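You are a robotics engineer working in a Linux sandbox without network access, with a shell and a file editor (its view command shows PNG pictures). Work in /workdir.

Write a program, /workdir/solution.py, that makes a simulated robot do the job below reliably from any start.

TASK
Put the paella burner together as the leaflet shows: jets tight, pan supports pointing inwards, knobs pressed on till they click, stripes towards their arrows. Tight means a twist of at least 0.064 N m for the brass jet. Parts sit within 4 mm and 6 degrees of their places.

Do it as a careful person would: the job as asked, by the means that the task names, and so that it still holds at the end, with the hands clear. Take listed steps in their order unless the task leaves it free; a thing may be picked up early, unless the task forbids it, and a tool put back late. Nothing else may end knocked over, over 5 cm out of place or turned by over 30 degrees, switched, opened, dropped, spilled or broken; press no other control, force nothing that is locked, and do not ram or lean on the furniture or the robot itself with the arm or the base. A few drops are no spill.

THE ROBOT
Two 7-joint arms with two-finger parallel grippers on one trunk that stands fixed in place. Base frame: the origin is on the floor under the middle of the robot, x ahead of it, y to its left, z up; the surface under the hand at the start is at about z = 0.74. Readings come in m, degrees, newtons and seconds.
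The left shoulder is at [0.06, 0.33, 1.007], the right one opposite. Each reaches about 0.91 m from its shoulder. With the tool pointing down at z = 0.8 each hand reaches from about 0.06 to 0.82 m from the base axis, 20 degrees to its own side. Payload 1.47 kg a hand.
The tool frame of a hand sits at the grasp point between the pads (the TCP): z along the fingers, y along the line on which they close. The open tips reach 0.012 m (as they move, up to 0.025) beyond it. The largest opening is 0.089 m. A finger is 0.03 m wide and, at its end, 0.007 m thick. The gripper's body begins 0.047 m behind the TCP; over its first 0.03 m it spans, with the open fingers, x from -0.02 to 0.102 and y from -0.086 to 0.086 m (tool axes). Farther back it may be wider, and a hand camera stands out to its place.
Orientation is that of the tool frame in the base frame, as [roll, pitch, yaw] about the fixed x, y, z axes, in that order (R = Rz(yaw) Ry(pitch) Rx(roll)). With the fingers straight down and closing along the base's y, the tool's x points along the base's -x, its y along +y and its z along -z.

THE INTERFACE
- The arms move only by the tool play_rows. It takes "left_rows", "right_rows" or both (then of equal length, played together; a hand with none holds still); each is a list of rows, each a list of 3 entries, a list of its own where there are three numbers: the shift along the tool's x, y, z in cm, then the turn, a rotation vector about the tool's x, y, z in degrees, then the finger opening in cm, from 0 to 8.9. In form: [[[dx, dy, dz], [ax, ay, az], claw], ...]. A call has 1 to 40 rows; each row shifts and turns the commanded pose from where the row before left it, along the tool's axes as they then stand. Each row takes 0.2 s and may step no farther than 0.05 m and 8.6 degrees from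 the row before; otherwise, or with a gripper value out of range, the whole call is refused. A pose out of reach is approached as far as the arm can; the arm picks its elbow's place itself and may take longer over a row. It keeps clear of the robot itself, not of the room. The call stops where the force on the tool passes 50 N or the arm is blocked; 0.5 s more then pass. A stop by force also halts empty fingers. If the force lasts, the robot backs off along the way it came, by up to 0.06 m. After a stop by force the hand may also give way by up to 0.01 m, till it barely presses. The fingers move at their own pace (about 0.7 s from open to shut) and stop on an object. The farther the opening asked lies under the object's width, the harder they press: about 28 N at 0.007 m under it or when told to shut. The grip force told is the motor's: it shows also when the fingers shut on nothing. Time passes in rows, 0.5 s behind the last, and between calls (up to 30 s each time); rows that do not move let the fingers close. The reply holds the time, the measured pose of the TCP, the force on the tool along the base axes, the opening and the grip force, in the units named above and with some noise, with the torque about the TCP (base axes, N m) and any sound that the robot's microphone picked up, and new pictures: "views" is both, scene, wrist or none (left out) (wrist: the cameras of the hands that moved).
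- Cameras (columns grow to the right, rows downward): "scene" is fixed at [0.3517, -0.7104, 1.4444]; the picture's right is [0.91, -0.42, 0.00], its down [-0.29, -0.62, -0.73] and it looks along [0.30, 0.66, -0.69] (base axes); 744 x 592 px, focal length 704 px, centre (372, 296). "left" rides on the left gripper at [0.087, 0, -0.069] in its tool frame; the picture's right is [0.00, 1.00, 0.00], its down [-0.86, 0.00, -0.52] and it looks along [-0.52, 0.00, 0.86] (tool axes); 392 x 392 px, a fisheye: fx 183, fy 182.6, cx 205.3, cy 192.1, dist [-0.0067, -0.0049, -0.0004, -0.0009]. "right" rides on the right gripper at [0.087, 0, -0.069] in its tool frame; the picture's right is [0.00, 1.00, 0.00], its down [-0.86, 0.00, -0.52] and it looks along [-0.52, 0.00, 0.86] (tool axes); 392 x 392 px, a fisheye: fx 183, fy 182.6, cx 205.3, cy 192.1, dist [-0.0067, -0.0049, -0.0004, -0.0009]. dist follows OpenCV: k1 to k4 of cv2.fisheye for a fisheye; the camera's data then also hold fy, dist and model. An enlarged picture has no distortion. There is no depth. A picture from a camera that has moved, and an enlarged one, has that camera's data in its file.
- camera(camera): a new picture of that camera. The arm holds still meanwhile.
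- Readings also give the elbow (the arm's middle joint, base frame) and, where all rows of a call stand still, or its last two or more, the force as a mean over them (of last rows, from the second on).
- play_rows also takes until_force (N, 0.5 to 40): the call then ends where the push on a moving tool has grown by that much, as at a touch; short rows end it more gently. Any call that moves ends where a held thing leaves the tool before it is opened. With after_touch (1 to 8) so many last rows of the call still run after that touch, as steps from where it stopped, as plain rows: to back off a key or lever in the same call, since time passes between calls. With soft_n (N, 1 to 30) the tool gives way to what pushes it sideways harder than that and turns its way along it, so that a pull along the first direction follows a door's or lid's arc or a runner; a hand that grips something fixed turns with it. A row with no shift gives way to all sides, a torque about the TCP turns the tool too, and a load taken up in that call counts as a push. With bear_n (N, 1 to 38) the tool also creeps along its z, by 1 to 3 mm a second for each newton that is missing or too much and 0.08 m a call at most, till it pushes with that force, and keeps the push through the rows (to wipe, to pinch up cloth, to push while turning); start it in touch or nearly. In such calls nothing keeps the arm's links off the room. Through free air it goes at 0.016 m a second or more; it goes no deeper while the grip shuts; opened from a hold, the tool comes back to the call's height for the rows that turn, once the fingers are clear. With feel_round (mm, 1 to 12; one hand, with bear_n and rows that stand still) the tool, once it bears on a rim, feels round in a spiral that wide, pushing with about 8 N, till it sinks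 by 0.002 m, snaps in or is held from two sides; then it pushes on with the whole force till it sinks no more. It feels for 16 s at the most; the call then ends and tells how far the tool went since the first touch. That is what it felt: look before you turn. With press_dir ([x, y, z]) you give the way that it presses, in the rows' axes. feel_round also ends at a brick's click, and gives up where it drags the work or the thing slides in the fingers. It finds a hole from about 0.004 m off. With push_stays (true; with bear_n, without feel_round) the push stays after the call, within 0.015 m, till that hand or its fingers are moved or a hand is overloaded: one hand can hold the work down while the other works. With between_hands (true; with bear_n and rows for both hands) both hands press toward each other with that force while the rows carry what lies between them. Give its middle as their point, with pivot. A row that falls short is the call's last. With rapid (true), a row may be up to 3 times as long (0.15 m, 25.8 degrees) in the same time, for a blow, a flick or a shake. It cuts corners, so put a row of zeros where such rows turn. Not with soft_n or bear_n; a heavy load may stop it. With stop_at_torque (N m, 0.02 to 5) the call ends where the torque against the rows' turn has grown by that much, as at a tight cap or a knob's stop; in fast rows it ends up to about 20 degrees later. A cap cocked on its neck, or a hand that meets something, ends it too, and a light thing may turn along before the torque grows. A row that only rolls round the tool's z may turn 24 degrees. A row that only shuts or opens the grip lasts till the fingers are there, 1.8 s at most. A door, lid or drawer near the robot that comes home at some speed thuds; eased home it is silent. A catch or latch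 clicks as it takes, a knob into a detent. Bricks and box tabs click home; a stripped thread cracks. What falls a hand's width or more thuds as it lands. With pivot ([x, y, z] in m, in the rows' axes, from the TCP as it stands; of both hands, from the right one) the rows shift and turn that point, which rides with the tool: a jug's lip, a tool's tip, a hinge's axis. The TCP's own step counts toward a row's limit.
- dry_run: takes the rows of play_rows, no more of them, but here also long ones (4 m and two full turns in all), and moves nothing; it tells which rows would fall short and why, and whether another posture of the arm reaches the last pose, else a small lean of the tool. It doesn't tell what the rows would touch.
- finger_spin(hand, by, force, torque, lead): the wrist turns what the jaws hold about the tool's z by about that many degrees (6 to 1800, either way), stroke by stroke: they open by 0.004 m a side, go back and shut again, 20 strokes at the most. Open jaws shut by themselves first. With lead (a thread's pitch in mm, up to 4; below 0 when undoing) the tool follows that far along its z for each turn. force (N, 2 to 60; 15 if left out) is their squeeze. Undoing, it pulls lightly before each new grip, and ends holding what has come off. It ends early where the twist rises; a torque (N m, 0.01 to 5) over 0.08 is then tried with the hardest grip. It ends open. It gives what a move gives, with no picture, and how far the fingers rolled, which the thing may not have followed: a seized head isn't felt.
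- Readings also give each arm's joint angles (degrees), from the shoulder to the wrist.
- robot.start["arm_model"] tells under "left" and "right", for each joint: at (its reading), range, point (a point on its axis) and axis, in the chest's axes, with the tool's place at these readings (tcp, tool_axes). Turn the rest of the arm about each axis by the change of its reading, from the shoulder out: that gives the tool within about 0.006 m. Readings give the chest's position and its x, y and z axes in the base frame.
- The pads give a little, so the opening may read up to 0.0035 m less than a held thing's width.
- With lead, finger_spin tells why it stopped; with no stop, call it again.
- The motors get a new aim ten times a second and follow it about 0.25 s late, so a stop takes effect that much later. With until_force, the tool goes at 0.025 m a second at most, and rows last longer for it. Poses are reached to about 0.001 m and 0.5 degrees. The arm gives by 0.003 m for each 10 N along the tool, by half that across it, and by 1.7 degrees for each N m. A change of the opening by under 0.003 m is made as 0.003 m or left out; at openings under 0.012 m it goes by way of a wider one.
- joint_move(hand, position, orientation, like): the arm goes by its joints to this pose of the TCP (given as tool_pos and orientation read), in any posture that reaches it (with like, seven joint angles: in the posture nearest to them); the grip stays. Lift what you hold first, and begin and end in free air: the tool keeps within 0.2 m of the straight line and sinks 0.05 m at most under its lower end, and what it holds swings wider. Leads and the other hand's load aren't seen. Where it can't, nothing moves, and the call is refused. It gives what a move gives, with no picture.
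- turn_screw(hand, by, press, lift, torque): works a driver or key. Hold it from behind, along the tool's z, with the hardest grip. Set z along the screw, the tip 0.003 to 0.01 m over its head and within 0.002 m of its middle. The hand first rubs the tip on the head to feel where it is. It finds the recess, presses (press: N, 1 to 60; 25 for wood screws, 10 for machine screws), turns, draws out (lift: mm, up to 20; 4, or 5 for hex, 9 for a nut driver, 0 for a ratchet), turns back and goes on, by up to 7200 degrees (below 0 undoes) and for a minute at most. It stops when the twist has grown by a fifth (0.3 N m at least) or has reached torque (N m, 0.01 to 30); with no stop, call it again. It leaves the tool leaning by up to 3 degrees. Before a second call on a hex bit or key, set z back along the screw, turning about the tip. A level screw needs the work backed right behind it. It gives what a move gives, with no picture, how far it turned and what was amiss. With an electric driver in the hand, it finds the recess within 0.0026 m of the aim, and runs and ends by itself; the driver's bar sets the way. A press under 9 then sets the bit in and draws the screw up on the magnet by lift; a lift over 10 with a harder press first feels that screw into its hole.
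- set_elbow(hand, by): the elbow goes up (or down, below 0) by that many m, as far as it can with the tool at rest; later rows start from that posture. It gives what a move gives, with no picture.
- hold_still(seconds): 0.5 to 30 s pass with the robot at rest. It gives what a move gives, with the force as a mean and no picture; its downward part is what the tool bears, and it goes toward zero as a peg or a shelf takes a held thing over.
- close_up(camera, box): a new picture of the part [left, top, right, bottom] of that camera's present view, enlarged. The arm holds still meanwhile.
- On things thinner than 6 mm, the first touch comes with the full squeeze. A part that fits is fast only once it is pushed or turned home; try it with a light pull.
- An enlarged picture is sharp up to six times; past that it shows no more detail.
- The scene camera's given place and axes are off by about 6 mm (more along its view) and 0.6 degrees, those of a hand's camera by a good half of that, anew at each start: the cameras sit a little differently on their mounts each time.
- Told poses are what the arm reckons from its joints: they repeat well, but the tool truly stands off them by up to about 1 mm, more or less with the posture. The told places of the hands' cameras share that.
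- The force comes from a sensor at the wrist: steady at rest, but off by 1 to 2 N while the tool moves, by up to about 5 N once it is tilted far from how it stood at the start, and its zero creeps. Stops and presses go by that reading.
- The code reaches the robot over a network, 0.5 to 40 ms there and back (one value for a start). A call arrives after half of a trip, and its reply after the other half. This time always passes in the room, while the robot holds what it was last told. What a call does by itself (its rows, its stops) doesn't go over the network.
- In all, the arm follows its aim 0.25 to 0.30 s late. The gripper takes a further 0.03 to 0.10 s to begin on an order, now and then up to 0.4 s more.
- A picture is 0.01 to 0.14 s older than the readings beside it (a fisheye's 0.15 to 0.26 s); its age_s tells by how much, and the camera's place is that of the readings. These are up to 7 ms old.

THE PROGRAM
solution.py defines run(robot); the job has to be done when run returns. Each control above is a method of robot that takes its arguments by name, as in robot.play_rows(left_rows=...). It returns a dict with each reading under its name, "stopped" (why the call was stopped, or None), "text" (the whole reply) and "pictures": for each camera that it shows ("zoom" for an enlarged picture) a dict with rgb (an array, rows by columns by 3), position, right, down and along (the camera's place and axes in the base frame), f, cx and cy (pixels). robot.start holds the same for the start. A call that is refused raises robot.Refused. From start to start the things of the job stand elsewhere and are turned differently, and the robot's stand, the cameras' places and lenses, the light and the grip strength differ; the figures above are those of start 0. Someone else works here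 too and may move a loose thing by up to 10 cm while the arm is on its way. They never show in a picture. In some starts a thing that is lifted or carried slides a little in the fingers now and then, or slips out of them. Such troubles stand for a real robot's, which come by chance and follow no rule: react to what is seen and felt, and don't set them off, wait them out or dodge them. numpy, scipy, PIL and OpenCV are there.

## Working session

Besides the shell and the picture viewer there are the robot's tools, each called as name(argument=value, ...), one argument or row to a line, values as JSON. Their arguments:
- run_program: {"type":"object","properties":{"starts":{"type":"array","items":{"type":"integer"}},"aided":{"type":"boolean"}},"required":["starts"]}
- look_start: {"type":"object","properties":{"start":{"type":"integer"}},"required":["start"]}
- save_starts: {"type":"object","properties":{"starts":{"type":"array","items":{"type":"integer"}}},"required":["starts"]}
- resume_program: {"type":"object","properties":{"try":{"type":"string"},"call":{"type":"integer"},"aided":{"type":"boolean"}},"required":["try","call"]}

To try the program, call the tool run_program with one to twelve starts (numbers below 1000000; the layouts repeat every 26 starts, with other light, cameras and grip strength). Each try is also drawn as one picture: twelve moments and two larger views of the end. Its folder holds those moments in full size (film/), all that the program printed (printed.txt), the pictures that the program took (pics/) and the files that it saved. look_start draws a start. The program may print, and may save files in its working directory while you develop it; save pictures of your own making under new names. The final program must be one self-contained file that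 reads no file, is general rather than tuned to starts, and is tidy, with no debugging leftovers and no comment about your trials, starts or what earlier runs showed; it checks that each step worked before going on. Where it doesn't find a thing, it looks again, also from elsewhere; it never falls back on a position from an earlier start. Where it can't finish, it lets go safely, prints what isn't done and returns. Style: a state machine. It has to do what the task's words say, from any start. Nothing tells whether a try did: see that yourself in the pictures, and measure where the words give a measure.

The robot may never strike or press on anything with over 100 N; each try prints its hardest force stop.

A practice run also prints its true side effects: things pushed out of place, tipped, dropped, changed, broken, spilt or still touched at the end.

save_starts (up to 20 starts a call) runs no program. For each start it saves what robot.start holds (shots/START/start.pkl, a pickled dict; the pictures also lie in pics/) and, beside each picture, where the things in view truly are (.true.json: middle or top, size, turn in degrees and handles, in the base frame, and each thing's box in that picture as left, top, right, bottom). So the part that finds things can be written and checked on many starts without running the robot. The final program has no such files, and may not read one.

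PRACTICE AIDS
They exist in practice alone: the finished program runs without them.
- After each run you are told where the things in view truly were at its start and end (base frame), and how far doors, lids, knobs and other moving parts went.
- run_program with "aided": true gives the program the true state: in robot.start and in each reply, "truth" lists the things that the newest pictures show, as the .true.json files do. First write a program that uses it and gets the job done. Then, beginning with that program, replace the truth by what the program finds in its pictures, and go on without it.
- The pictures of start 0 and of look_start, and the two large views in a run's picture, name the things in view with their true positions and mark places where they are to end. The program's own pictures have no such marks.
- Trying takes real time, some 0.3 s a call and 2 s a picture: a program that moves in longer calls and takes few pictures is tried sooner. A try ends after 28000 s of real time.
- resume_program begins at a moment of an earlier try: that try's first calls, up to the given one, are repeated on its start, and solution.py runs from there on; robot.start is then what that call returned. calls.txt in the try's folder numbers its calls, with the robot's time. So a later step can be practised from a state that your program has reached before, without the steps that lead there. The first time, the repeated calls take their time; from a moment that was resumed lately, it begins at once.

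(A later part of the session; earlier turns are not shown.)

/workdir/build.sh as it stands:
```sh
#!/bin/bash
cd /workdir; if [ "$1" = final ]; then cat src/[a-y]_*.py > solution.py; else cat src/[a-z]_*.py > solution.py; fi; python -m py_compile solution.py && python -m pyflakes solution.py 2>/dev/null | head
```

```bash
cd /workdir && cat src/f_finding.py src/g_bench.py
```

```text
# ----------------------------------------------------------------------------------------------
# Finding the things of the kit in pictures.
# ----------------------------------------------------------------------------------------------

LEVEL_FREEDOM = np.diag([4.0, 4.0, 0.1, 0.05, 0.05, 8.0])
FULL_FREEDOM = np.diag([4.0, 4.0, 5.0, 10.0, 10.0, 8.0])
SLOT_FREEDOM = np.diag([2.0, 2.0, 0.5, 2.0, 2.0, 2.0])
STAND_FREEDOM = np.diag([2.0, 2.0, 0.1, 0.01, 0.01, 0.1])
WIDE_REACHES = (6.0, 4.0, 2.5, 1.5, 1.0, 0.7)


@functools.lru_cache(maxsize=32)
def coloured(kind, view):
    """Which pixels of a view have the colour of a kind of part (1 or 0)."""
    rgb = cv2.GaussianBlur(view.rgb, (0, 0), 1.0)
    tone = np.log(rgb + 5.0)
    red, yellow = tone[..., 0] - tone[..., 1], tone[..., 1] - tone[..., 2]
    shrink = (view.eye[2] - TABLE_LEVEL) / view.focal / 3.0
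    ground = cv2.medianBlur(cv2.resize(rgb, None, fx=shrink, fy=shrink, interpolation=cv2.INTER_AREA).astype(np.uint8), 21)
    rise = tone - np.log(cv2.resize(ground, rgb.shape[1::-1]) + 5.0)
    if kind == "stand":
        mask = (red < -0.1) & (yellow < -0.12)
    elif kind == "knob":
        mask = red > 0.2 + 1.3 * np.abs(yellow)
    elif kind == "jet":
        mask = (yellow > 0.4) & (yellow > 1.3 * red) & (rise[..., 1] - rise[..., 2] > 0.17)
    elif kind == "collar":
        mask = ((np.abs(red + yellow) < 0.32) & (np.abs(rise[..., 0] - rise[..., 2]) > 0.16)
                & (rgb.mean(2) > 0.6 * np.median(ground)) & (rise[..., 2] > 0.15))
    else:
        mask = (np.abs(red) < 0.17) & (np.abs(yellow - 0.05) < 0.2) & (rgb.mean(2) < 150) & (np.abs(rise).max(2) > 0.3)
    return mask.astype(np.float32)


def silhouette(view, bodies):
    """The pixels that some bodies cover."""
    mask = np.zeros(view.rgb.shape[:2], np.uint8)
    for shape, frame in bodies:
        for corners in shape.hulls:
            pixels = view.project(apply(frame, corners)).clip(-9999, 9999).round().astype(np.int32)
            cv2.fillConvexPoly(mask, cv2.convexHull(pixels), 1)
    return mask > 0


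def colour_share(views, kind, frame, others):
    """How much more of its kind's colour a part has, as far as it is in sight, than the fringe round it."""
    shape, inner, outer = SHAPES[kind], [], []
    points = apply(frame, shape.inside)
    for view in views:
        seen = view.shows(points, others)
        inner += list(sample(coloured(kind, view), view.project(points))[seen])
        if seen.any() and kind in RESTS:
            apart = cv2.distanceTransform((~silhouette(view, [(shape, frame)])).astype(np.uint8), cv2.DIST_L2, 3)
            outer += list(coloured(kind, view)[np.abs(apart / view.scale(points[0]) - 4.5) < 2.0])
    return max(0.0, float(np.mean(inner) - np.mean(outer or [0]))) if inner else 0.0


def face(kind, frame):
    """The shape to match. The wall of an upright collar mirrors the floor, so only its top shows well."""
    return COLLAR_TOP if kind == "collar" and frame[2, 2] > 0.9 else SHAPES[kind]


def likeness(views, kind, frame, others=()):
    """From 0 to 1: how well edges and colour bear out that a part is there. None where it is out of sight."""
    share, count = agreement(views, face(kind, frame), frame, others, tolerance=0.9)
    if count < 20:
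        return None
    colour = colour_share(views, kind, frame, others) / (0.25 if kind == "collar" else 0.45)
    return share * np.clip(colour, 0.7 * (kind == "support" and frame[2, 2] > 0.9), 1.0)


def merit(views, kind, frame, others):
    """A measure to choose between poses of a part that is there."""
    return agreement(views, face(kind, frame), frame, others, 0.9)[0] + colour_share(views, kind, frame, others) * (kind != "collar")


def settle_on(views, kind, frame, others=(), reaches=WIDE_REACHES[1:]):
    """Refine the pose of a part that rests somewhere: level, unless the pictures show that it leans."""
    shape = face(kind, frame)
    level = refine(views, shape, frame, LEVEL_FREEDOM, others, reaches)
    free = refine(views, shape, level, FULL_FREEDOM, others, reaches)
    better = agreement(views, shape, free, others)[0] > agreement(views, shape, level, others)[0] + 0.08
    return free if better else level


def find_stand(view):
    radius = round(133 * view.focal / (view.eye[2] - TABLE_LEVEL - DISH_FLOOR))
    disc = cv2.circle(np.zeros((2 * radius + 1,) * 2, np.float32), (radius, radius), radius, 1, -1)
    _, share, _, pixel = cv2.minMaxLoc(cv2.filter2D(coloured("stand", view), -1, disc / disc.sum(), borderType=cv2.BORDER_CONSTANT))
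    if share < 0.35:
        return None
    frame, shape = shift(*view.on_level(pixel, TABLE_LEVEL + DISH_FLOOR)[:2], TABLE_LEVEL), SHAPES["stand"]
    frame = search(view, shape, [frame @ spin(EZ, angle) for angle in range(0, 360, 5)], 36.0)[0][1]
    found = []
    for quarter in range(0, 360, 90):
        trial = search(view, shape, [frame @ spin(EZ, quarter + angle) for angle in range(-4, 5)], 6.0)[0][1]
        trial = refine([view], shape, trial, LEVEL_FREEDOM, reaches=WIDE_REACHES[1:])
        found.append((agreement([view], shape, trial, tolerance=1.5)[0], trial))
    score, frame = max(found, key=lambda result: result[0])
    return frame if score > 0.45 else None


def find_board(views):
    """The board that these views show, as (kind, pose), or None. A rack is the board with holders."""
    turns = [shift(z=TABLE_LEVEL) @ spin(EZ, angle) for angle in np.arange(-90, 90, 2.5)]
    frame = max((sweep(view, SHAPES["board"], turns)[0] for view in views), key=lambda result: result[0])[1]
    frame = refine(views, SHAPES["board"], frame, LEVEL_FREEDOM, reaches=WIDE_REACHES)
    if agreement(views, SHAPES["board"], frame, tolerance=1.0)[0] < 0.33:
        return None
    for rack in (frame, frame @ spin(EZ, 180)):
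        if agreement(views, HOLDER_BLOCKS, rack, tolerance=1.0)[0] > 0.3:
            return "rack", rack
    return "board", frame


def find_leaflet(views, known, beyond):
    """A body that takes in the leaflet, which leans back on its easel farther off than `beyond`; or None."""
    feet = []
    for view in views:
        tone = np.log(cv2.GaussianBlur(view.rgb, (0, 0), 2.0) + 5.0)
        paper = (np.abs(tone[..., 0] - tone[..., 2]) < 0.27) & (tone[..., 2] > np.median(tone[..., 2]))
        paper &= ~ndimage.binary_dilation(silhouette(view, [*view.blockers, *known]), iterations=12)
        paper = ndimage.minimum_filter(ndimage.maximum_filter(paper, 5), 47)
        feet += [foot for foot in view.on_level(np.argwhere(paper)[::5, ::-1], TABLE_LEVEL) if foot[0] > beyond]
    if not feet:
        return None
    feet = np.vstack([np.array(feet) + (x, y, 0) for x in (-24, 100) for y in (-24, 24)])
    feet = feet[ConvexHull(feet[:, :2]).vertices]
    return Shape().hull(np.vstack([feet, feet + np.outer(5.0 + 1.7 * (feet[:, 0] - feet[:, 0].min()), EZ)]))


def find_hoop(views, kind, others):
    """Where a ring's tube lies, whichever way it is turned; or None."""
    hoop = Shape().hoop(RING_RADIUS[kind], 9.0, 9.0)
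    levels = [shift(z=TABLE_LEVEL + height) for height in (5.0, 20.0, RING_BED)]
    found = []
    for _, frame in sorted((r for view in views for r in sweep(view, hoop, levels)), key=lambda r: -r[0])[:4]:
        frame = refine(views, hoop, frame, FULL_FREEDOM, others, (8.0, *WIDE_REACHES))
        found.append((agreement(views, hoop, frame, others, 1.0)[0] * colour_share(views, kind, frame, others), frame))
    score, frame = max(found, key=lambda result: result[0])
    return frame if score > 0.15 else None


def turn_ring(views, kind, frame, others):
    """Turn a ring about its axis to where its block is, and over if its flame holes do not show."""
    radius, angles = RING_RADIUS[kind], np.arange(0.0, 360.0, 0.5)
    crest = apply(frame, [toward(angle) * radius + 17.5 * EZ for angle in angles])
    tones = np.full((len(views), len(angles)), np.nan)
    for tone, view in zip(tones, views):
        seen = view.shows(crest, others)
        tone[seen] = np.log(sample(view.rgb, view.project(crest))[seen, 0] + 10.0)
    tone = np.nan_to_num(np.fmax.reduce(tones), nan=np.nanmedian(tones))
    pitch = round(720 * 10 / (2 * np.pi * radius))
    dots = ndimage.maximum_filter1d(tone, pitch, mode="wrap") - ndimage.median_filter(tone, pitch, mode="wrap")
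    block = ndimage.uniform_filter1d(ndimage.minimum_filter1d(tone, pitch // 2, mode="wrap"), 3 * pitch, mode="wrap")
    frame = frame @ spin(EZ, angles[block.argmax()] + 180.0)
    return frame if np.median(dots) > 0.12 else frame @ shift(z=18.0) @ spin(EX, 180.0)


def blobs(view, kind, known):
    """Patches of a kind's colour that no known thing accounts for, as (strength, pixel) pairs."""
    size = (14.0 if kind == "support" else 8.0) * view.focal / (view.eye[2] - TABLE_LEVEL)
    mask = coloured(kind, view) * ~ndimage.binary_dilation(silhouette(view, [*view.blockers, *known]), iterations=3)
    strength = cv2.GaussianBlur(mask, (0, 0), size) - cv2.GaussianBlur(mask, (0, 0), 3 * size)
    peaks = (strength == ndimage.maximum_filter(strength, round(2.5 * size))) & (strength > 0.1)
    return list(zip(strength[peaks], np.argwhere(peaks)[:, ::-1]))


def match_small(views, kind, view, pixel, floor, others):
    """The poses, one for each way of resting on a floor, that best explain a patch in one of the views."""
    under, poses = view.on_level(pixel, floor + 14.0) - 14.0 * EZ, []
    for rest in RESTS[kind]:
        shape = face(kind, rest)
        turns = [0] if kind in ROUND and rest[2, 2] > 0.5 else range(0, 360, 12)
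        frames = [pose(under) @ spin(EZ, turn) @ rest for turn in turns]
        trials = search(view, shape, frames, 25.0 if kind == "support" else 14.0, others)[:4]
        frames = [refine(views, shape, frame, LEVEL_FREEDOM, others, WIDE_REACHES[2:]) for _, frame in trials]
        poses += sorted(frames, key=lambda frame: merit(views, kind, frame, others))[-1:]
    return poses


# ----------------------------------------------------------------------------------------------
# What is known of the bench: where the stand, the boards and the parts are.
# ----------------------------------------------------------------------------------------------

# The leaflet's steps in their order: a kind of part and its seats on the stand.
STEPS = {
    "jet": STUDS,
    "collar": STUDS,
    "small ring": [shift(z=RING_BED)],
    "large ring": [shift(z=RING_BED)],
    "support": SOCKETS,
    "knob": [spindle @ shift(z=1.2) for spindle in SPINDLES],
}
PLAUSIBLE, LIKELY = 0.3, 0.4


def lying(kind, frame):
    return kind in ROUND and abs(frame[2, 2]) < 0.7


def tidy(kind, frame):
    """Of the poses that are alike for a round part, the one with x up if it lies and z up if it stands."""
    if lying(kind, frame):
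        return frame @ spin(EZ, heading(frame[2, :2]))
    if kind == "collar" and frame[2, 2] < 0:
        return frame @ shift(z=24.0) @ spin(EX, 180.0)
    return frame


class Part:
    def __init__(self, kind):
        self.kind, self.shape = kind, SHAPES[kind]
        self.frame = None       # None while it is not known where the part is
        self.seat = None        # the number of its seat, once it is fitted
        self.studied_by = None  # the arm that has had a close look at it there
        self.failed = []        # the grasps that did not take it from where it is

    def put(self, frame):
        self.frame, self.seat, self.studied_by, self.failed = frame, None, None, []

    @property
    def middle(self):
        return middle_of(self.shape, self.frame)


class Bench:
    def __init__(self):
        self.stand, self.boards, self.leaflet = None, {}, None
        self.mistaken = []      # places where a closer look showed no part
        self.parts = [Part(kind) for kind, seats in STEPS.items() for _ in seats]

    def fixtures(self):
        bodies = [(SHAPES[kind], frame) for kind, frame in [("stand", self.stand), *self.boards.items()]]
        return bodies + [(self.leaflet, np.eye(4))] * (self.leaflet is not None)

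    def bodies(self, *without):
        return self.fixtures() + [(p.shape, p.frame) for p in self.parts if p.frame is not None and p not in without]

    def standing(self, *without):
        """The bodies that may hide a part; the flat ones under it cannot."""
        return [(HOLDER_BLOCKS if shape is SHAPES["rack"] else shape, frame) for shape, frame in self.bodies(*without)
                if shape is not SHAPES["board"]]

    def seat(self, kind, number):
        return self.stand @ STEPS[kind][number]

    def vacant(self, kind):
        taken = [part.seat for part in self.parts if part.kind == kind]
        return [number for number in range(len(STEPS[kind])) if number not in taken]

    def next_seat(self):
        """The first seat that is still to be filled, as (kind, number); or None."""
        return next(((kind, number) for kind in STEPS for number in self.vacant(kind)), None)

    def holders(self):
        return [self.boards["rack"] @ holder for holder in HOLDERS] if "rack" in self.boards else []

    def slots(self):
        """The places that hold a pan support upright."""
        return self.holders() + [self.stand @ socket for socket in SOCKETS]

    def loose(self):
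        return [part for part in self.parts if part.frame is not None and part.seat is None]

    def missing(self):
        return [part for part in self.parts if part.frame is None]

    def floor(self, place):
        """The level of what a part at this place would rest on."""
        x, y, _ = apply(inverse(self.stand), place)
        if abs(x + 153) < 28 and abs(y) < 60:
            return TABLE_LEVEL + BLOCK_TOP
        if np.hypot(x, y) < 134:
            return TABLE_LEVEL + DISH_FLOOR
        on_board = any((np.abs(apply(inverse(board), place)[:2]) < (160, 135)).all() for board in self.boards.values())
        return TABLE_LEVEL + BOARD_THICKNESS * on_board

    def floors(self, place):
        return {self.floor(place + 10.0 * toward(angle)) for angle in range(0, 360, 90)}

    def rests(self, shape, frame):
        """1 where a pose touches what is under it, less where it floats or sinks in."""
        gap = min(point[2] - self.floor(point) for point in apply(frame, shape.corners[::3]))
        return 1.0 if abs(gap) < 4.0 else 0.85

    def near(self, place):
        """Whether a place is no farther from the stand and the boards than a part may have been moved."""
        beside = [(np.abs(apply(inverse(board), place)[:2]) < (310, 305)).all() for board in self.boards.values()]
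        return any(beside) or np.linalg.norm(place - self.stand[:3, 3]) < 290

    def move_stand(self, stand):
        for part in self.parts:
            if part.seat is not None:
                part.frame = stand @ inverse(self.stand) @ part.frame
        self.stand = stand

    # Reading overviews

    def read_board(self, views):
        found = find_board(views)
        if found:
            self.boards[found[0]] = found[1]

    def read_leaflet(self, views):
        self.leaflet = self.leaflet or find_leaflet(views, self.fixtures(), self.stand[0, 3] + 100.0)

    def read_parts(self, views):
        """Forget the loose parts that are seen not to be where they were, and look for all that are missing."""
        for part in self.parts:
            if part.frame is not None and part.seat is None:
                others = self.standing(part)
                frame = settle_on(views, part.kind, part.frame, others, WIDE_REACHES[2:])
                score = likeness(views, part.kind, frame, others)
                if score is not None and score < LIKELY:
                    part.put(None)
        self.read_rings(views)
        self.read_slots(views)
        for kind in reversed(RESTS):
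            self.read_small(views, kind)

    def read_small(self, views, kind):
        wanted, others = [part for part in self.missing() if part.kind == kind], self.standing()
        patches = [(*blob, view) for view in views for blob in blobs(view, kind, others)] if wanted else []
        found = []
        for strength, pixel, view in sorted(patches, key=lambda patch: -patch[0]):
            place = view.on_level(pixel, TABLE_LEVEL + 22.0)
            done = [*self.mistaken, *(middle_of(SHAPES[kind], frame) for _, frame in found)]
            if len(found) < 10 and self.near(place) and all(np.linalg.norm((m - place)[:2]) > 15 for m in done):
                score, frame = self.explain(views, kind, view, pixel, others)
                found.append((score + 0.4 * strength, frame))
                if sum(score > 0.7 for score, _ in found) >= len(wanted):
                    break
        for score, frame in sorted(found, key=lambda result: -result[0]):
            taken = [part.middle for part in self.parts if part.frame is not None]
            vacant = all(np.linalg.norm(middle - middle_of(SHAPES[kind], frame)) > 15 for middle in taken)
            if wanted and vacant and score > PLAUSIBLE:
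                wanted.pop().frame = frame

    def explain(self, views, kind, view, pixel, others):
        """The likeliest pose of a small part that shows at a pixel of one of the views: (likeness, pose)."""
        shape, floors = SHAPES[kind], self.floors(view.on_level(pixel, TABLE_LEVEL + 18.0))
        frames = [frame for floor in floors for frame in match_small(views, kind, view, pixel, floor, others)]
        frames += [settle_on(views, kind, frame, others) for frame in frames if len(floors) > 1]
        if not frames:
            return 0.0, pose(view.on_level(pixel, TABLE_LEVEL))
        frame = max(frames, key=lambda frame: merit(views, kind, frame, others) * self.rests(shape, frame))
        whole = max(view.shows(apply(frame, shape.corners), border=12).mean() for view in views)
        return (likeness(views, kind, frame, others) or 0.0) * whole ** 2, tidy(kind, frame)

    def read_closely(self, views, part):
        """The pose of a part from close pictures of where it is thought to be, or None if it is not there."""
        kind, others = part.kind, self.standing(part)
        frames = [settle_on(views, kind, part.frame, others, WIDE_REACHES)]
        if kind in RING_RADIUS:
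            frames.append(refine(views, part.shape, frames[0], FULL_FREEDOM, others))
        elif kind == "support":
            slots = [slot for slot in self.slots() if np.linalg.norm((slot - part.frame)[:3, 3]) < 45.0]
            frames += [refine(views, part.shape, slot @ spin(EZ, turn), SLOT_FREEDOM, others)
                       for slot in slots for turn in (0, 180)]
        elif kind == "knob":
            frames += [settle_on(views, kind, frames[0] @ spin(EZ, 180.0), others)]
        if kind in ROUND or kind in RESTS and (likeness(views, kind, frames[0], others) or 0.0) < 0.6:
            frames += [self.explain(views, kind, view, view.project(part.middle), others)[1] for view in views]
        frame = max(frames, key=lambda frame: merit(views, kind, frame, others))
        return tidy(kind, frame) if (likeness(views, kind, frame, others) or 0.0) > LIKELY else None

    def confirm(self, views, part):
        """Whether close pictures show a fitted part in its seat."""
        seat, others, shape = self.seat(part.kind, part.seat), self.standing(part), face(part.kind, part.frame)
        frame = refine(views, shape, seat, FULL_FREEDOM, others, WIDE_REACHES[1:])
        error = inverse(seat) @ frame
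        angle = angle_between(error[:3, 2], EZ) if part.kind in ROUND else np.linalg.norm(rotation_vector(error[:3, :3]))
        return agreement(views, shape, frame, others, 0.9)[0] > 0.5 and np.linalg.norm(error[:3, 3]) < 3.8 and angle < 5.5

    def read_rings(self, views):
        wanted = [part for part in self.missing() if part.kind in RING_RADIUS]
        hoops = {part: find_hoop(views, part.kind, self.standing()) for part in wanted}
        hoops = {part: frame for part, frame in hoops.items() if frame is not None}
        for part, frame in hoops.items():
            others = self.standing() + [(p.shape, f) for p, f in hoops.items() if p is not part and p.frame is None]
            frame = turn_ring(views, part.kind, frame, others)
            trials = [refine(views, part.shape, frame @ spin(EZ, turn), FULL_FREEDOM, others, WIDE_REACHES[1:])
                      for turn in (0, -8, 8)]
            part.frame = max(trials, key=lambda trial: agreement(views, part.shape, trial, others)[0])

    def read_slots(self, views):
        for slot in self.slots():
            wanted = [part for part in self.missing() if part.kind == "support"]
            taken = any(p.frame is not None and np.linalg.norm(p.frame[:3, 3] - slot[:3, 3]) < 12 for p in self.parts)
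            for frame in (slot, slot @ spin(EZ, 180.0)) if wanted and not taken else ():
                others = self.standing()
                frame = refine(views, SHAPES["support"], frame, SLOT_FREEDOM, others, WIDE_REACHES[2:])
                if (likeness(views, "support", frame, others) or 0.0) > LIKELY:
                    wanted[0].frame = frame
                    break
```

```bash
cd /workdir && cat src/h_grasps.py src/i_planning.py src/z_rec.py
```

```text
# ----------------------------------------------------------------------------------------------
# The ways to hold each part.
# ----------------------------------------------------------------------------------------------

FLOOR_GAP = 1.5         # how far the finger tips stay above what a part lies on


class Grasp(NamedTuple):
    frame: np.ndarray           # the tool's pose in the part's frame
    width: float
    fitting: bool = False       # whether it is exact enough to fit the part with
    cost: float = 0.0
    play: float = 9.0           # how much wider the fingers open to take the part or to let it go

    @property
    def opening(self):
        return round(self.width + self.play)

    @property
    def usual(self):
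        """The others are only for getting a part out of a tight spot."""
        return self.fitting or self.cost < 0.3


def pinch(point, head, lean, width, rest=np.eye(4), **traits):
    """The grasp of a resting part that comes down to a point: with the pads' middle or, leaning, with a corner."""
    edge = PAD_HALF_WIDTH * np.clip(lean / 40.0, -1, 1)
    rise = (PAD_HALF_WIDTH - abs(edge)) * np.sin(np.radians(abs(lean)))
    tool = pointing_down(point + rise * EZ, head, lean) @ shift(x=edge, z=-tip_length(width))
    return Grasp(inverse(rest) @ tool, width, **traits)


def fan(point, head, leans, width, **traits):
    """Grasps at several leans either way, with the camera on either side."""
    return [pinch(point, head + side, lean, width, **traits)
            for side in (0, 180) for lean in sorted({*leans, *(-lean for lean in leans)})]


def round_grasps(kind, width, length, tucks):
    """From above, slantwise to stand the part up, and across or end to end to move it as it lies."""
    rest, is_collar = RESTS[kind][1], kind == "collar"

    def under(height, aside=0.0, gap=FLOOR_GAP):
        return np.array([apply(rest, height * EZ)[0], aside, gap])

    grasps = [pinch((0, 0, 6), 0, lean, width, fitting=is_collar or lean == 0) for lean in (0, 15, -15, 30)]
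    grasps += [pinch(under(FLOOR_GAP + 2 * PAD_HALF_WIDTH * np.sin(np.radians(tuck))), 0, 90 - tuck, width, rest,
                     fitting=is_collar) for tuck in tucks]
    grasps += fan(under(12), 0, (0, 15, 30), width, rest=rest)
    grasps += fan(under(12), 0, (45,), width, rest=rest, cost=0.3)
    for end, skew in itertools.product(np.arange(-14, 14, 3.5), (0, -9, 9, -18, 18)):
        grasps += fan(under(12 + end, gap=width / 2 - 3.0), skew, (0, 8, 16), width, rest=rest,
                      cost=0.4 + 0.03 * abs(end) + 0.08 * abs(skew), play=7.0 + 0.35 * abs(skew))
    for aside in (-9, 0, 9):
        grasps += fan(under(length / 2, aside, width / 2 - 3.0), 90, (0, 12), length, rest=rest, cost=0.6)
    return grasps + fan(under(length / 2), 90, (30,), length, rest=rest, cost=0.8)


def ring_grasps(radius):
    """By the block, or by the tube just to move the ring."""
    grasps = fan((-radius, 0, 3), 90, (0, 12, 24), 23.6, fitting=True)
    bow = PAD_HALF_WIDTH ** 2 / (2 * (radius - 9.0))
    for angle in range(-135, 136, 45):
        grasps += fan((radius - bow / 2) * toward(angle) + 3 * EZ, angle + 90, (0, 20), 18.0 + bow, cost=0.25)
    return grasps


def support_grasps():
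    """By the faces or end to end, and for one that lies flat across the post or slantwise to stand it up."""
    grasps = fan((-4, 0, 46), 0, (0, 15, 30, 42), 9.4, fitting=True)
    grasps += [Grasp(pointing_down((-24, 0, 70), head, lean) @ shift(z=12 - tip_length(63.2)), 63.2, True, 0.1)
               for head in (90, -90) for lean in (0, 15, -15, 30, -30, 42)]
    for rest in RESTS["support"]:
        flat = lambda x, z: apply(rest, (x, 0, z)) * (1, 1, 0) + FLOOR_GAP * EZ
        grasps += fan(flat(0, 38), 90, (0, 20), 15.4, rest=rest)
        grasps += [pinch(flat(-24, 67), heading(-rest[:3, 2]), 45, 63.2, rest, fitting=True, cost=0.3)]
    return grasps


def knob_grasps():
    """By the ridge, or by the rim just to move the knob."""
    grasps = fan((0, 0, 11), 0, (0, 15, 30), 9.6, fitting=True)
    return grasps + [pinch((0, 0, 2), head, lean, 30.0, cost=0.25) for head in range(0, 360, 20) for lean in (0, 15)]


GRASPS = {
    "jet": round_grasps("jet", 15.6, 33.6, tucks=(32,)),
    "collar": round_grasps("collar", 24.0, 24.0, tucks=(32, 42)),
    "small ring": ring_grasps(RING_RADIUS["small ring"]),
    "large ring": ring_grasps(RING_RADIUS["large ring"]),
    "support": support_grasps(),
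    "knob": knob_grasps(),
}


# ----------------------------------------------------------------------------------------------
# Planning: which arm takes a part how, and where it sets it down on the way to its seat.
# ----------------------------------------------------------------------------------------------

def skin(hulls, spacing):
    """Points all over the surfaces of some convex pieces."""
    points = []
    for corners in hulls:
        for a, b, c in corners[ConvexHull(corners).simplices]:
            count = int(np.ceil(max(np.linalg.norm([b - a, c - a, c - b], axis=1)) / spacing * 2))
            points += [a + ((b - a) * i + (c - a) * j) / count for i in range(count + 1) for j in range(count + 1 - i)]
    points = np.vstack([*hulls, points])
    return points[np.unique((points / spacing).round(), axis=0, return_index=True)[1]]


@functools.lru_cache(maxsize=None)
def gripper_skin(opening):
    """The fingers, and all the rest of the hand, as points in the tool frame."""
    hulls = gripper_shape(opening, camera=True).hulls
    wrist = Shape().lathe([(45, -300), (45, -150)]).hulls
    return skin([h for h in hulls if h[:, 2].max() > 0], 5.0), skin([h for h in hulls if h[:, 2].max() <= 0] + wrist, 14.0)


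@functools.lru_cache(maxsize=None)
def part_skin(kind):
    return skin(SHAPES[kind].hulls, 5.0)


class Terrain:
    """The heights of some bodies over the table, in cells of a millimetre."""

    CORNER, SIZE = np.array([280, -760]), np.array([840, 1640])

    def __init__(self, bodies):
        self.layers = {0: np.full(self.SIZE, TABLE_LEVEL, np.float32)}
        for shape, frame in bodies:
            frame = shift(*-self.CORNER) @ frame
            for (planes, _, _), corners in zip(shape.pieces, shape.hulls):
                self.add(planes @ inverse(frame), apply(frame, corners))

    def add(self, planes, corners):
        low, high = (np.clip(end[:2], 0, self.SIZE).astype(int) for end in (corners.min(0), corners.max(0) + 2))
        cells = self.layers[0][low[0]:high[0], low[1]:high[1]]
        if cells.size:
            outline = cv2.convexHull(((corners[:, :2] - low)[:, ::-1] * 16).astype(np.int32))
            inside = cv2.fillConvexPoly(np.zeros(cells.shape, np.uint8), outline, 1, shift=4) > 0
            x, y = np.ogrid[low[0]:high[0], low[1]:high[1]]
            top = np.min([-(a * x + b * y + d) / c for a, b, c, d in planes if c > 0.2], 0)
            cells[inside] = np.maximum(cells, np.minimum(top, corners[:, 2].max()))[inside]

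    def depth(self, frames, points, margin=0):
        """For many poses of some points, how far they sink into what is within `margin` of them sideways."""
        if margin not in self.layers:
            self.layers[margin] = cv2.dilate(self.layers[0], cv2.getStructuringElement(cv2.MORPH_ELLIPSE, (2 * margin + 1,) * 2))
        depths = [np.zeros(0)]
        for first in range(0, len(frames), 500):
            x, y, z = (frames[first:first + 500, :3] @ np.c_[points, np.ones(len(points))].T).transpose(1, 0, 2)
            row, column = ((v - c + 0.5).astype(int).clip(0, s - 1) for v, c, s in zip((x, y), self.CORNER, self.SIZE))
            depths.append((self.layers[margin][row, column] - z).max(1))
        return np.concatenate(depths)

    def crowding(self, tools, opening):
        """The cost of coming down to each tool pose: infinite where the hand would hit something."""
        (fingers, hand), costs = gripper_skin(opening), np.zeros(len(tools))
        for cost, (near_fingers, near_hand, above_hand) in ((np.inf, (2, 4, 1)), (0.6, (4, 8, 4)), (0.2, (8, 16, 8))):
            free = np.flatnonzero(costs == 0)
            costs[free[self.depth(tools[free], fingers, near_fingers) > 0.5]] = cost
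            free = np.flatnonzero(costs == 0)
            costs[free[self.depth(tools[free], hand, near_hand) > -above_hand]] = cost
        return costs


def alike(kind, frame):
    """All the poses that are one and the same for a part."""
    if lying(kind, frame):
        return [frame] + [frame @ shift(z=24.0) @ spin(EX, 180.0)] * (kind == "collar")
    return [frame @ spin(EZ, angle) for angle in range(0, 360, 15 if kind in ROUND else 360)]


class Move(NamedTuple):
    """One part taken by one arm from `source` to `target`."""
    cost: float
    part: Part
    arm: Arm
    grasp: Grasp
    source: np.ndarray
    target: np.ndarray
    fits: bool          # whether the target is the part's seat, and no stop on the way


class Planner:
    """Finds the cheapest chain of picks for one part, on the bench as it is but for the `ignored` parts."""

    def __init__(self, bench, arms, part, ignored=()):
        self.bench, self.arms, self.part, self.kind = bench, arms, part, part.kind
        self.terrain = Terrain(bench.bodies(part, *ignored))
        self.loose = Terrain([(p.shape, p.frame) for p in bench.loose() if p is not part and p not in ignored])

    def uncovered(self, frame, margin=0):
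        """Whether the part would have no loose part over it or in its way."""
        return self.loose.depth(frame[None], part_skin(self.kind), margin)[0] < 5.0

    def stops(self):
        """The poses in which the part can be set down for a while, with the cost of each."""
        bench, stops = self.bench, []
        if self.kind == "support":
            turns = (0, 180) if bench.next_seat()[0] == "support" else (180,)
            frames = [bench.seat("support", n) @ spin(EZ, turn) for n in bench.vacant("support") for turn in turns]
            stops += [(frame, 0.1) for frame in frames if self.uncovered(frame, 3)]
        spots = [board @ shift(x, y, BOARD_THICKNESS) for board in bench.boards.values()
                 for x in range(-135, 136, 45) for y in range(-110, 111, 44)]
        spots += [bench.stand @ shift(x, y, DISH_FLOOR) for x in range(-90, 91, 30) for y in range(-90, 91, 30)
                  if np.hypot(x, y) < 105 and self.kind in ("jet", "collar", "knob")]
        spots += [shift(*p.frame[:2, 3], bench.floor(p.middle)) for p in bench.loose() if p.kind in RING_RADIUS]
        for rest in RESTS.get(self.kind, [shift()]):
            turns = [0] if self.kind in ROUND and not lying(self.kind, rest) else range(0, 360, 30)
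            frames = np.array([spot @ spin(EZ, turn) @ rest for spot in spots for turn in turns])
            frames = frames[self.terrain.depth(frames, part_skin(self.kind), 6) < 1.0]
            stops += [(frame, 3.0 * (self.kind == "support")) for frame in frames if self.steady(frame)]
        return stops

    def steady(self, frame):
        """Whether enough of what is under the part holds it up."""
        middle = middle_of(SHAPES[self.kind], frame)
        level = self.bench.floor(middle)
        feet = [middle + RING_RADIUS.get(self.kind, 20.0) * toward(angle) for angle in range(0, 360, 45)]
        return sum(self.bench.floor(foot) >= level for foot in feet) >= (5 if self.kind in RING_RADIUS else 8)

    def costs(self, frames, grasps):
        """The cost of each arm and grasp at each of some poses, and a look-up of the pose alike that gives it."""
        groups = [alike(self.kind, frame) for frame in frames]
        flat = np.array([frame for group in groups for frame in group])
        table = np.zeros((len(flat), len(self.arms), len(grasps)))
        for n, grasp in enumerate(grasps):
            tools = flat @ grasp.frame
            table[:, :, n] = np.stack([arm.effort(tools) for arm in self.arms], 1) + grasp.cost / 2
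            some = np.isfinite(table[:, :, n]).any(1)
            table[some, :, n] += self.terrain.crowding(tools[some], grasp.opening)[:, None]
        tables = np.split(table, np.cumsum([len(group) for group in groups])[:-1])
        return np.array([t.min(0) for t in tables]), lambda place, a, g: groups[place][tables[place][:, a, g].argmin()]

    def openings(self):
        """The ways to take the part from where it is, as (cost, arm, grasp, pose of the part)."""
        ways = []
        for usual in (True, False) if self.uncovered(self.part.frame) else ():
            grasps = [g for g in GRASPS[self.kind] if g.usual == usual and not any(g is f for f in self.part.failed)]
            if grasps and not any(way[0] < 0.8 for way in ways):
                (costs,), source = self.costs([self.part.frame], grasps)
                found = [(costs[a, g], self.arms[a], grasps[g], source(0, a, g)) for a, g in np.argwhere(costs < np.inf)]
                ways += sorted(found, key=lambda way: way[0])[:None if usual else 6]
        return ways

    def route(self, ways, goals, fitting):
        """The first move, in one of the ways to take the part, towards the cheapest (pose, cost) goal; or None."""
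        if not ways or not goals:
            return None
        usual = [grasp for grasp in GRASPS[self.kind] if grasp.usual]
        grasps = usual + [way[2] for way in ways if not any(way[2] is grasp for grasp in usual)]
        indices = [(self.arms.index(arm), [g is grasp for g in grasps].index(True)) for _, arm, grasp, _ in ways]
        ends, end_pose = self.costs([frame for frame, _ in goals], grasps)
        ends += np.array([cost for _, cost in goals])[:, None, None]
        ends[:, :, [fitting and not grasp.fitting for grasp in grasps]] = np.inf
        onward = direct = ends.min(0)
        roundabout = np.isfinite(direct).any() and min(way[0] + direct[i] for way, i in zip(ways, indices)) > 1.2
        stops = self.stops() if roundabout else []
        if stops:
            table, stop_pose = self.costs([frame for frame, _ in stops], grasps)
            retake = table[:, :, :len(usual)] + np.array([1.0 + cost for _, cost in stops])[:, None, None]
            for _ in range(4):
                by_stop = table + (retake + onward[:, :len(usual)]).min((1, 2))[:, None, None]
                onward = np.minimum(direct, by_stop.min(0))
        (cost, arm, grasp, source), (a, g) = min(zip(ways, indices), key=lambda pair: pair[0][0] + onward[pair[1]])
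        if np.isinf(onward[a, g]):
            return None
        last = direct[a, g] <= onward[a, g]
        target = end_pose(ends[:, a, g].argmin(), a, g) if last else stop_pose(by_stop[:, a, g].argmin(), a, g)
        return Move(cost + onward[a, g], self.part, arm, grasp, source, target, last and fitting)

    def to_seat(self, number, ways=None):
        seat = self.bench.seat(self.kind, number)
        return self.route(ways or self.openings(), [(seat, 0.0)] * self.uncovered(seat, 2).item(), True)

    def aside(self, places, ways=None):
        """The first move that takes the part well away from some places."""
        ways, goals = ways or self.openings(), []
        for frame, cost in self.stops() if ways else ():
            points = apply(frame, SHAPES[self.kind].corners[::8])
            apart = min([300.0, *(np.linalg.norm((points - place)[:, :2], axis=1).min() for place in places)])
            goals += [(frame, cost + 60.0 / apart)] if apart > 60.0 else []
        return self.route(ways, goals, False)


def next_move(bench, arms):
    """The move that best serves the next seat: of a part for it, or else of one that is in its way. Or None."""
    kind, number = bench.next_seat()
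    parts = [part for part in bench.loose() if part.kind == kind]
    moves, tried = [move for move in (Planner(bench, arms, part).to_seat(number) for part in parts) if move], []
    for count in (1, 2, 3):
        for part in parts if not moves else ():
            places = [part.middle, middle_of(part.shape, bench.seat(kind, number))]
            apart = lambda other: min(np.linalg.norm((other.middle - place)[:2]) for place in places)
            near = [p for p in sorted(bench.loose(), key=apart) if p is not part and apart(p) < 190.0][:5]
            for blockers in itertools.combinations(near, count):
                if not any(enough <= {part, *blockers} for enough in tried):
                    freed = Planner(bench, arms, part, blockers).to_seat(number)
                    asides = [Planner(bench, arms, blocker).aside(places) for blocker in blockers] if freed else []
                    moves += [move._replace(cost=move.cost + freed.cost) for move in asides if move]
                    tried += [{part, *blockers}] * bool(freed)
    return min(moves, key=lambda move: move.cost, default=None)

import pickle,builtins,time as _time,traceback
np.set_printoptions(precision=1,suppress=True,linewidth=250)
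_f=open('log.txt','w');_v=open('views.pkl','wb')
def log(*a): builtins.print(*[str(x).replace('  ',' ').replace('  ',' ').replace('[ ','[').replace(' ]',']') for x in a],file=_f,flush=True)
def print(*a): log('PRINT',*a);builtins.print(*a)
def _pack(d):
    d=dict(d)
    if d.get('pictures'): d['pictures']={k:{**p,'rgb':cv2.imencode('.png',np.asarray(p['rgb']))[1]} for k,p in d['pictures'].items()}
    return d
class Recorder:
    def __init__(s,robot):
        s._r=robot;s.start=robot.start;s.Refused=robot.Refused;s._o=open('calls.pkl','wb');pickle.dump(('start',{},_pack(robot.start)),s._o);s.n=0;s.truth=[];s.t=0
    def __getattr__(s,name):
        def call(**k):
            try: d=getattr(s._r,name)(**k)
            except s._r.Refused as e:
                pickle.dump((name,k,str(e)),s._o);log('REFUSED',name,e);raise
            s.n+=1;pickle.dump((name,k,_pack(d)),s._o);s._o.flush();s.t=d.get('time',s.t)
            if name=='close_up': s.truth=d.get('truth') or []
            side=k.get('hand') or ('left' if 'left_rows' in k else 'right' if 'right_rows' in k else None)
            if side and side+'_tool_pos' in d:
                ex=' | '.join(l for l in d['text'].split('\n') if not l.startswith(('time','left_','right_','chest','left joints','right joints')))
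                ex=ex.replace("the commanded pose now lies on the row's line, as far along as the tool got",'').replace('the force on the tool changed by as much as was asked','TOUCH')
                log(f"  #{s.n} {d['time']:.0f}s {side[0]} {name[:4]}{len(k.get(side+'_rows',[]))}",' '.join(f'{a[:5]}={b}' for a,b in k.items() if 'rows' not in a and a not in('hand','press_dir','like','position','orientation')),
                    (1000*np.array(d[side+'_tool_pos'])).round(1),'q',np.round(d[side+'_joint angles']).astype(int),f"w{1000*d[side+'_width']:.1f} f",np.array(d[side+'_ft_force']),ex)
            return d
        return call
_KIND={'brass jet':'jet','air collar':'collar','gas knob':'knob','pan support':'support','small burner ring':'small ring','large burner ring':'large ring'}
def _mid(kind,f): return apply(f,{'jet':[0,0,17],'collar':[0,0,12],'knob':[0,0,12],'support':[-24,0,38]}.get(kind,[0,0,9]))
def _err(kind,f):
    if f is None: return 'None'
    o=f"{_mid(kind,f)} t{angle_between(f[:3,2],EZ):.0f} h{heading(f[:3,2] if lying(kind,f) else f[:3,0]):.0f}"
    T=[t for t in _R.truth if _KIND.get(t['name'])==kind]
    if T:
        t=min(T,key=lambda t:np.linalg.norm(np.array(t['centre'])*1000-_mid(kind,f)))
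        o+=f" TRUTH d{np.array(t['centre'])*1000-_mid(kind,f)} t{t.get('tilt')} y{t.get('yaw')}"
    return o
def _hook(cls,name,after):
    f=getattr(cls,name)
    def g(self,*a,**k):
        r=f(self,*a,**k);after(self,r,*a,**k);return r
    setattr(cls,name,g)
def _bodies(B): return [(next((k for k,v in SHAPES.items() if v is s),'holders' if s is HOLDER_BLOCKS else s.corners if len(s.hulls)==1 else 'gripper'),f) for s,f in B]
def _dump(tag,views,**k):
    b=_A.bench
    pickle.dump(dict(tag=tag,n=_R.n,views=[dict(rgb=cv2.imencode('.png',v.rgb.round().astype(np.uint8))[1],frame=v.frame,focal=v.focal,centre=v.centre,blockers=_bodies(v.blockers),width=getattr(v,'_w',89)) for v in views],truth=_R.truth,
        stand=b.stand,boards=b.boards,leaflet=b.leaflet and b.leaflet.corners,parts=[(p.kind,p.frame,p.seat) for p in b.parts],**k),_v);_v.flush()
_seen=[]
def _saw(arm,v,*a,**k): v._w=arm.width;_seen.append(v);del _seen[:-8]
_hook(Arm,'look',_saw)
def _rc(b,f,views,part):
    log(' STUDY',part.kind,_err(part.kind,f),'moved',f is not None and (_mid(part.kind,f)-_mid(part.kind,part.frame)),'like',f is not None and round(likeness(views,part.kind,f,b.standing(part)),2));_dump('study',views,part=b.parts.index(part),result=f)
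_hook(Bench,'read_closely',_rc)
def _rp(b,r,views): log(' PARTS',' '.join(p.kind[:2]+(str(p.middle.round().astype(int)) if p.frame is not None else '?') for p in b.parts if p.seat is None));_dump('parts',views)
_hook(Bench,'read_parts',_rp)
def _ms(A,f):
    log(' STAND',apply(inverse(A.bench.stand)@f,apply(inverse(A.bench.stand),A.move.target[:3,3]))-apply(inverse(A.bench.stand),A.move.target[:3,3]),'agree',np.round(agreement(_seen[-1:],SHAPES['stand'],f,A.bench.standing(A.move.part)[1:]),2).tolist());_dump('stand',_seen[-1:],result=f)
_hook(Assembly,'measure_stand',_ms)
def _mh(A,r):
    m=A.move;h=m.arm.load[0][1];p=inverse(m.grasp.frame);c=middle_of(m.part.shape,np.eye(4))
    log(' HOLD d',apply(h,c)-apply(p,c),'r',rotation_vector(h[:3,:3]@p[:3,:3].T),'agree',np.round(agreement(_seen[-1:],m.part.shape,m.arm.tool@h),2).tolist(),'nominal:',_err(m.part.kind,m.arm.tool@p));_dump('hold',_seen[-1:],kind=m.part.kind,tool=m.arm.tool,prior=p,result=h)
_hook(Assembly,'measure_hold',_mh)
def _cf(b,r,views,part): log(' SEATED',r,part.kind,_err(part.kind,part.frame));_dump('inspect',views,part=b.parts.index(part))
_hook(Bench,'confirm',_cf)
def _state(name):
    f=getattr(Assembly,name)
    def g(A):
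        m=A.move
        if name=='pick': log(f"== {_R.t:.0f}s PICK {m.part.kind} {m.arm.side} g{[g is m.grasp for g in GRASPS[m.part.kind]].index(True)} cost {m.cost:.1f} fits {m.fits} -> {_err(m.part.kind,m.target).split(' TRUTH')[0]}")
        elif name not in('choose','study','carry','place','inspect'): log(f'= {name}')
        r=f(A)
        if name in('place','press'): log(' LEVEL',(m.arm.tool@inverse(m.grasp.frame)-A.move.target)[:3,3])
        if name=='calibrate': log(' CAL',A.bench.stand[:3,3],round(heading(A.bench.stand[:3,0]),1),A.arms[1].bias)
        return r
    setattr(Assembly,name,g)
for _n in 'locate_stand calibrate survey search pick place press tighten inspect recover final_check finish'.split(): _state(_n)
def run(robot):
    global _R,_A
    _R=Recorder(robot);_A=Assembly(_R);t0=_time.time()
    try: _A.run()
    except Exception: log(traceback.format_exc());builtins.print(traceback.format_exc()[-300:])
    log(f'END {_R.t:.0f}s sim, {_time.time()-t0:.0f}s real, cpu {_time.process_time():.0f}, calls {_R.n}')
```

```bash
cd /workdir && ./build.sh
```

```text
(no output)
```

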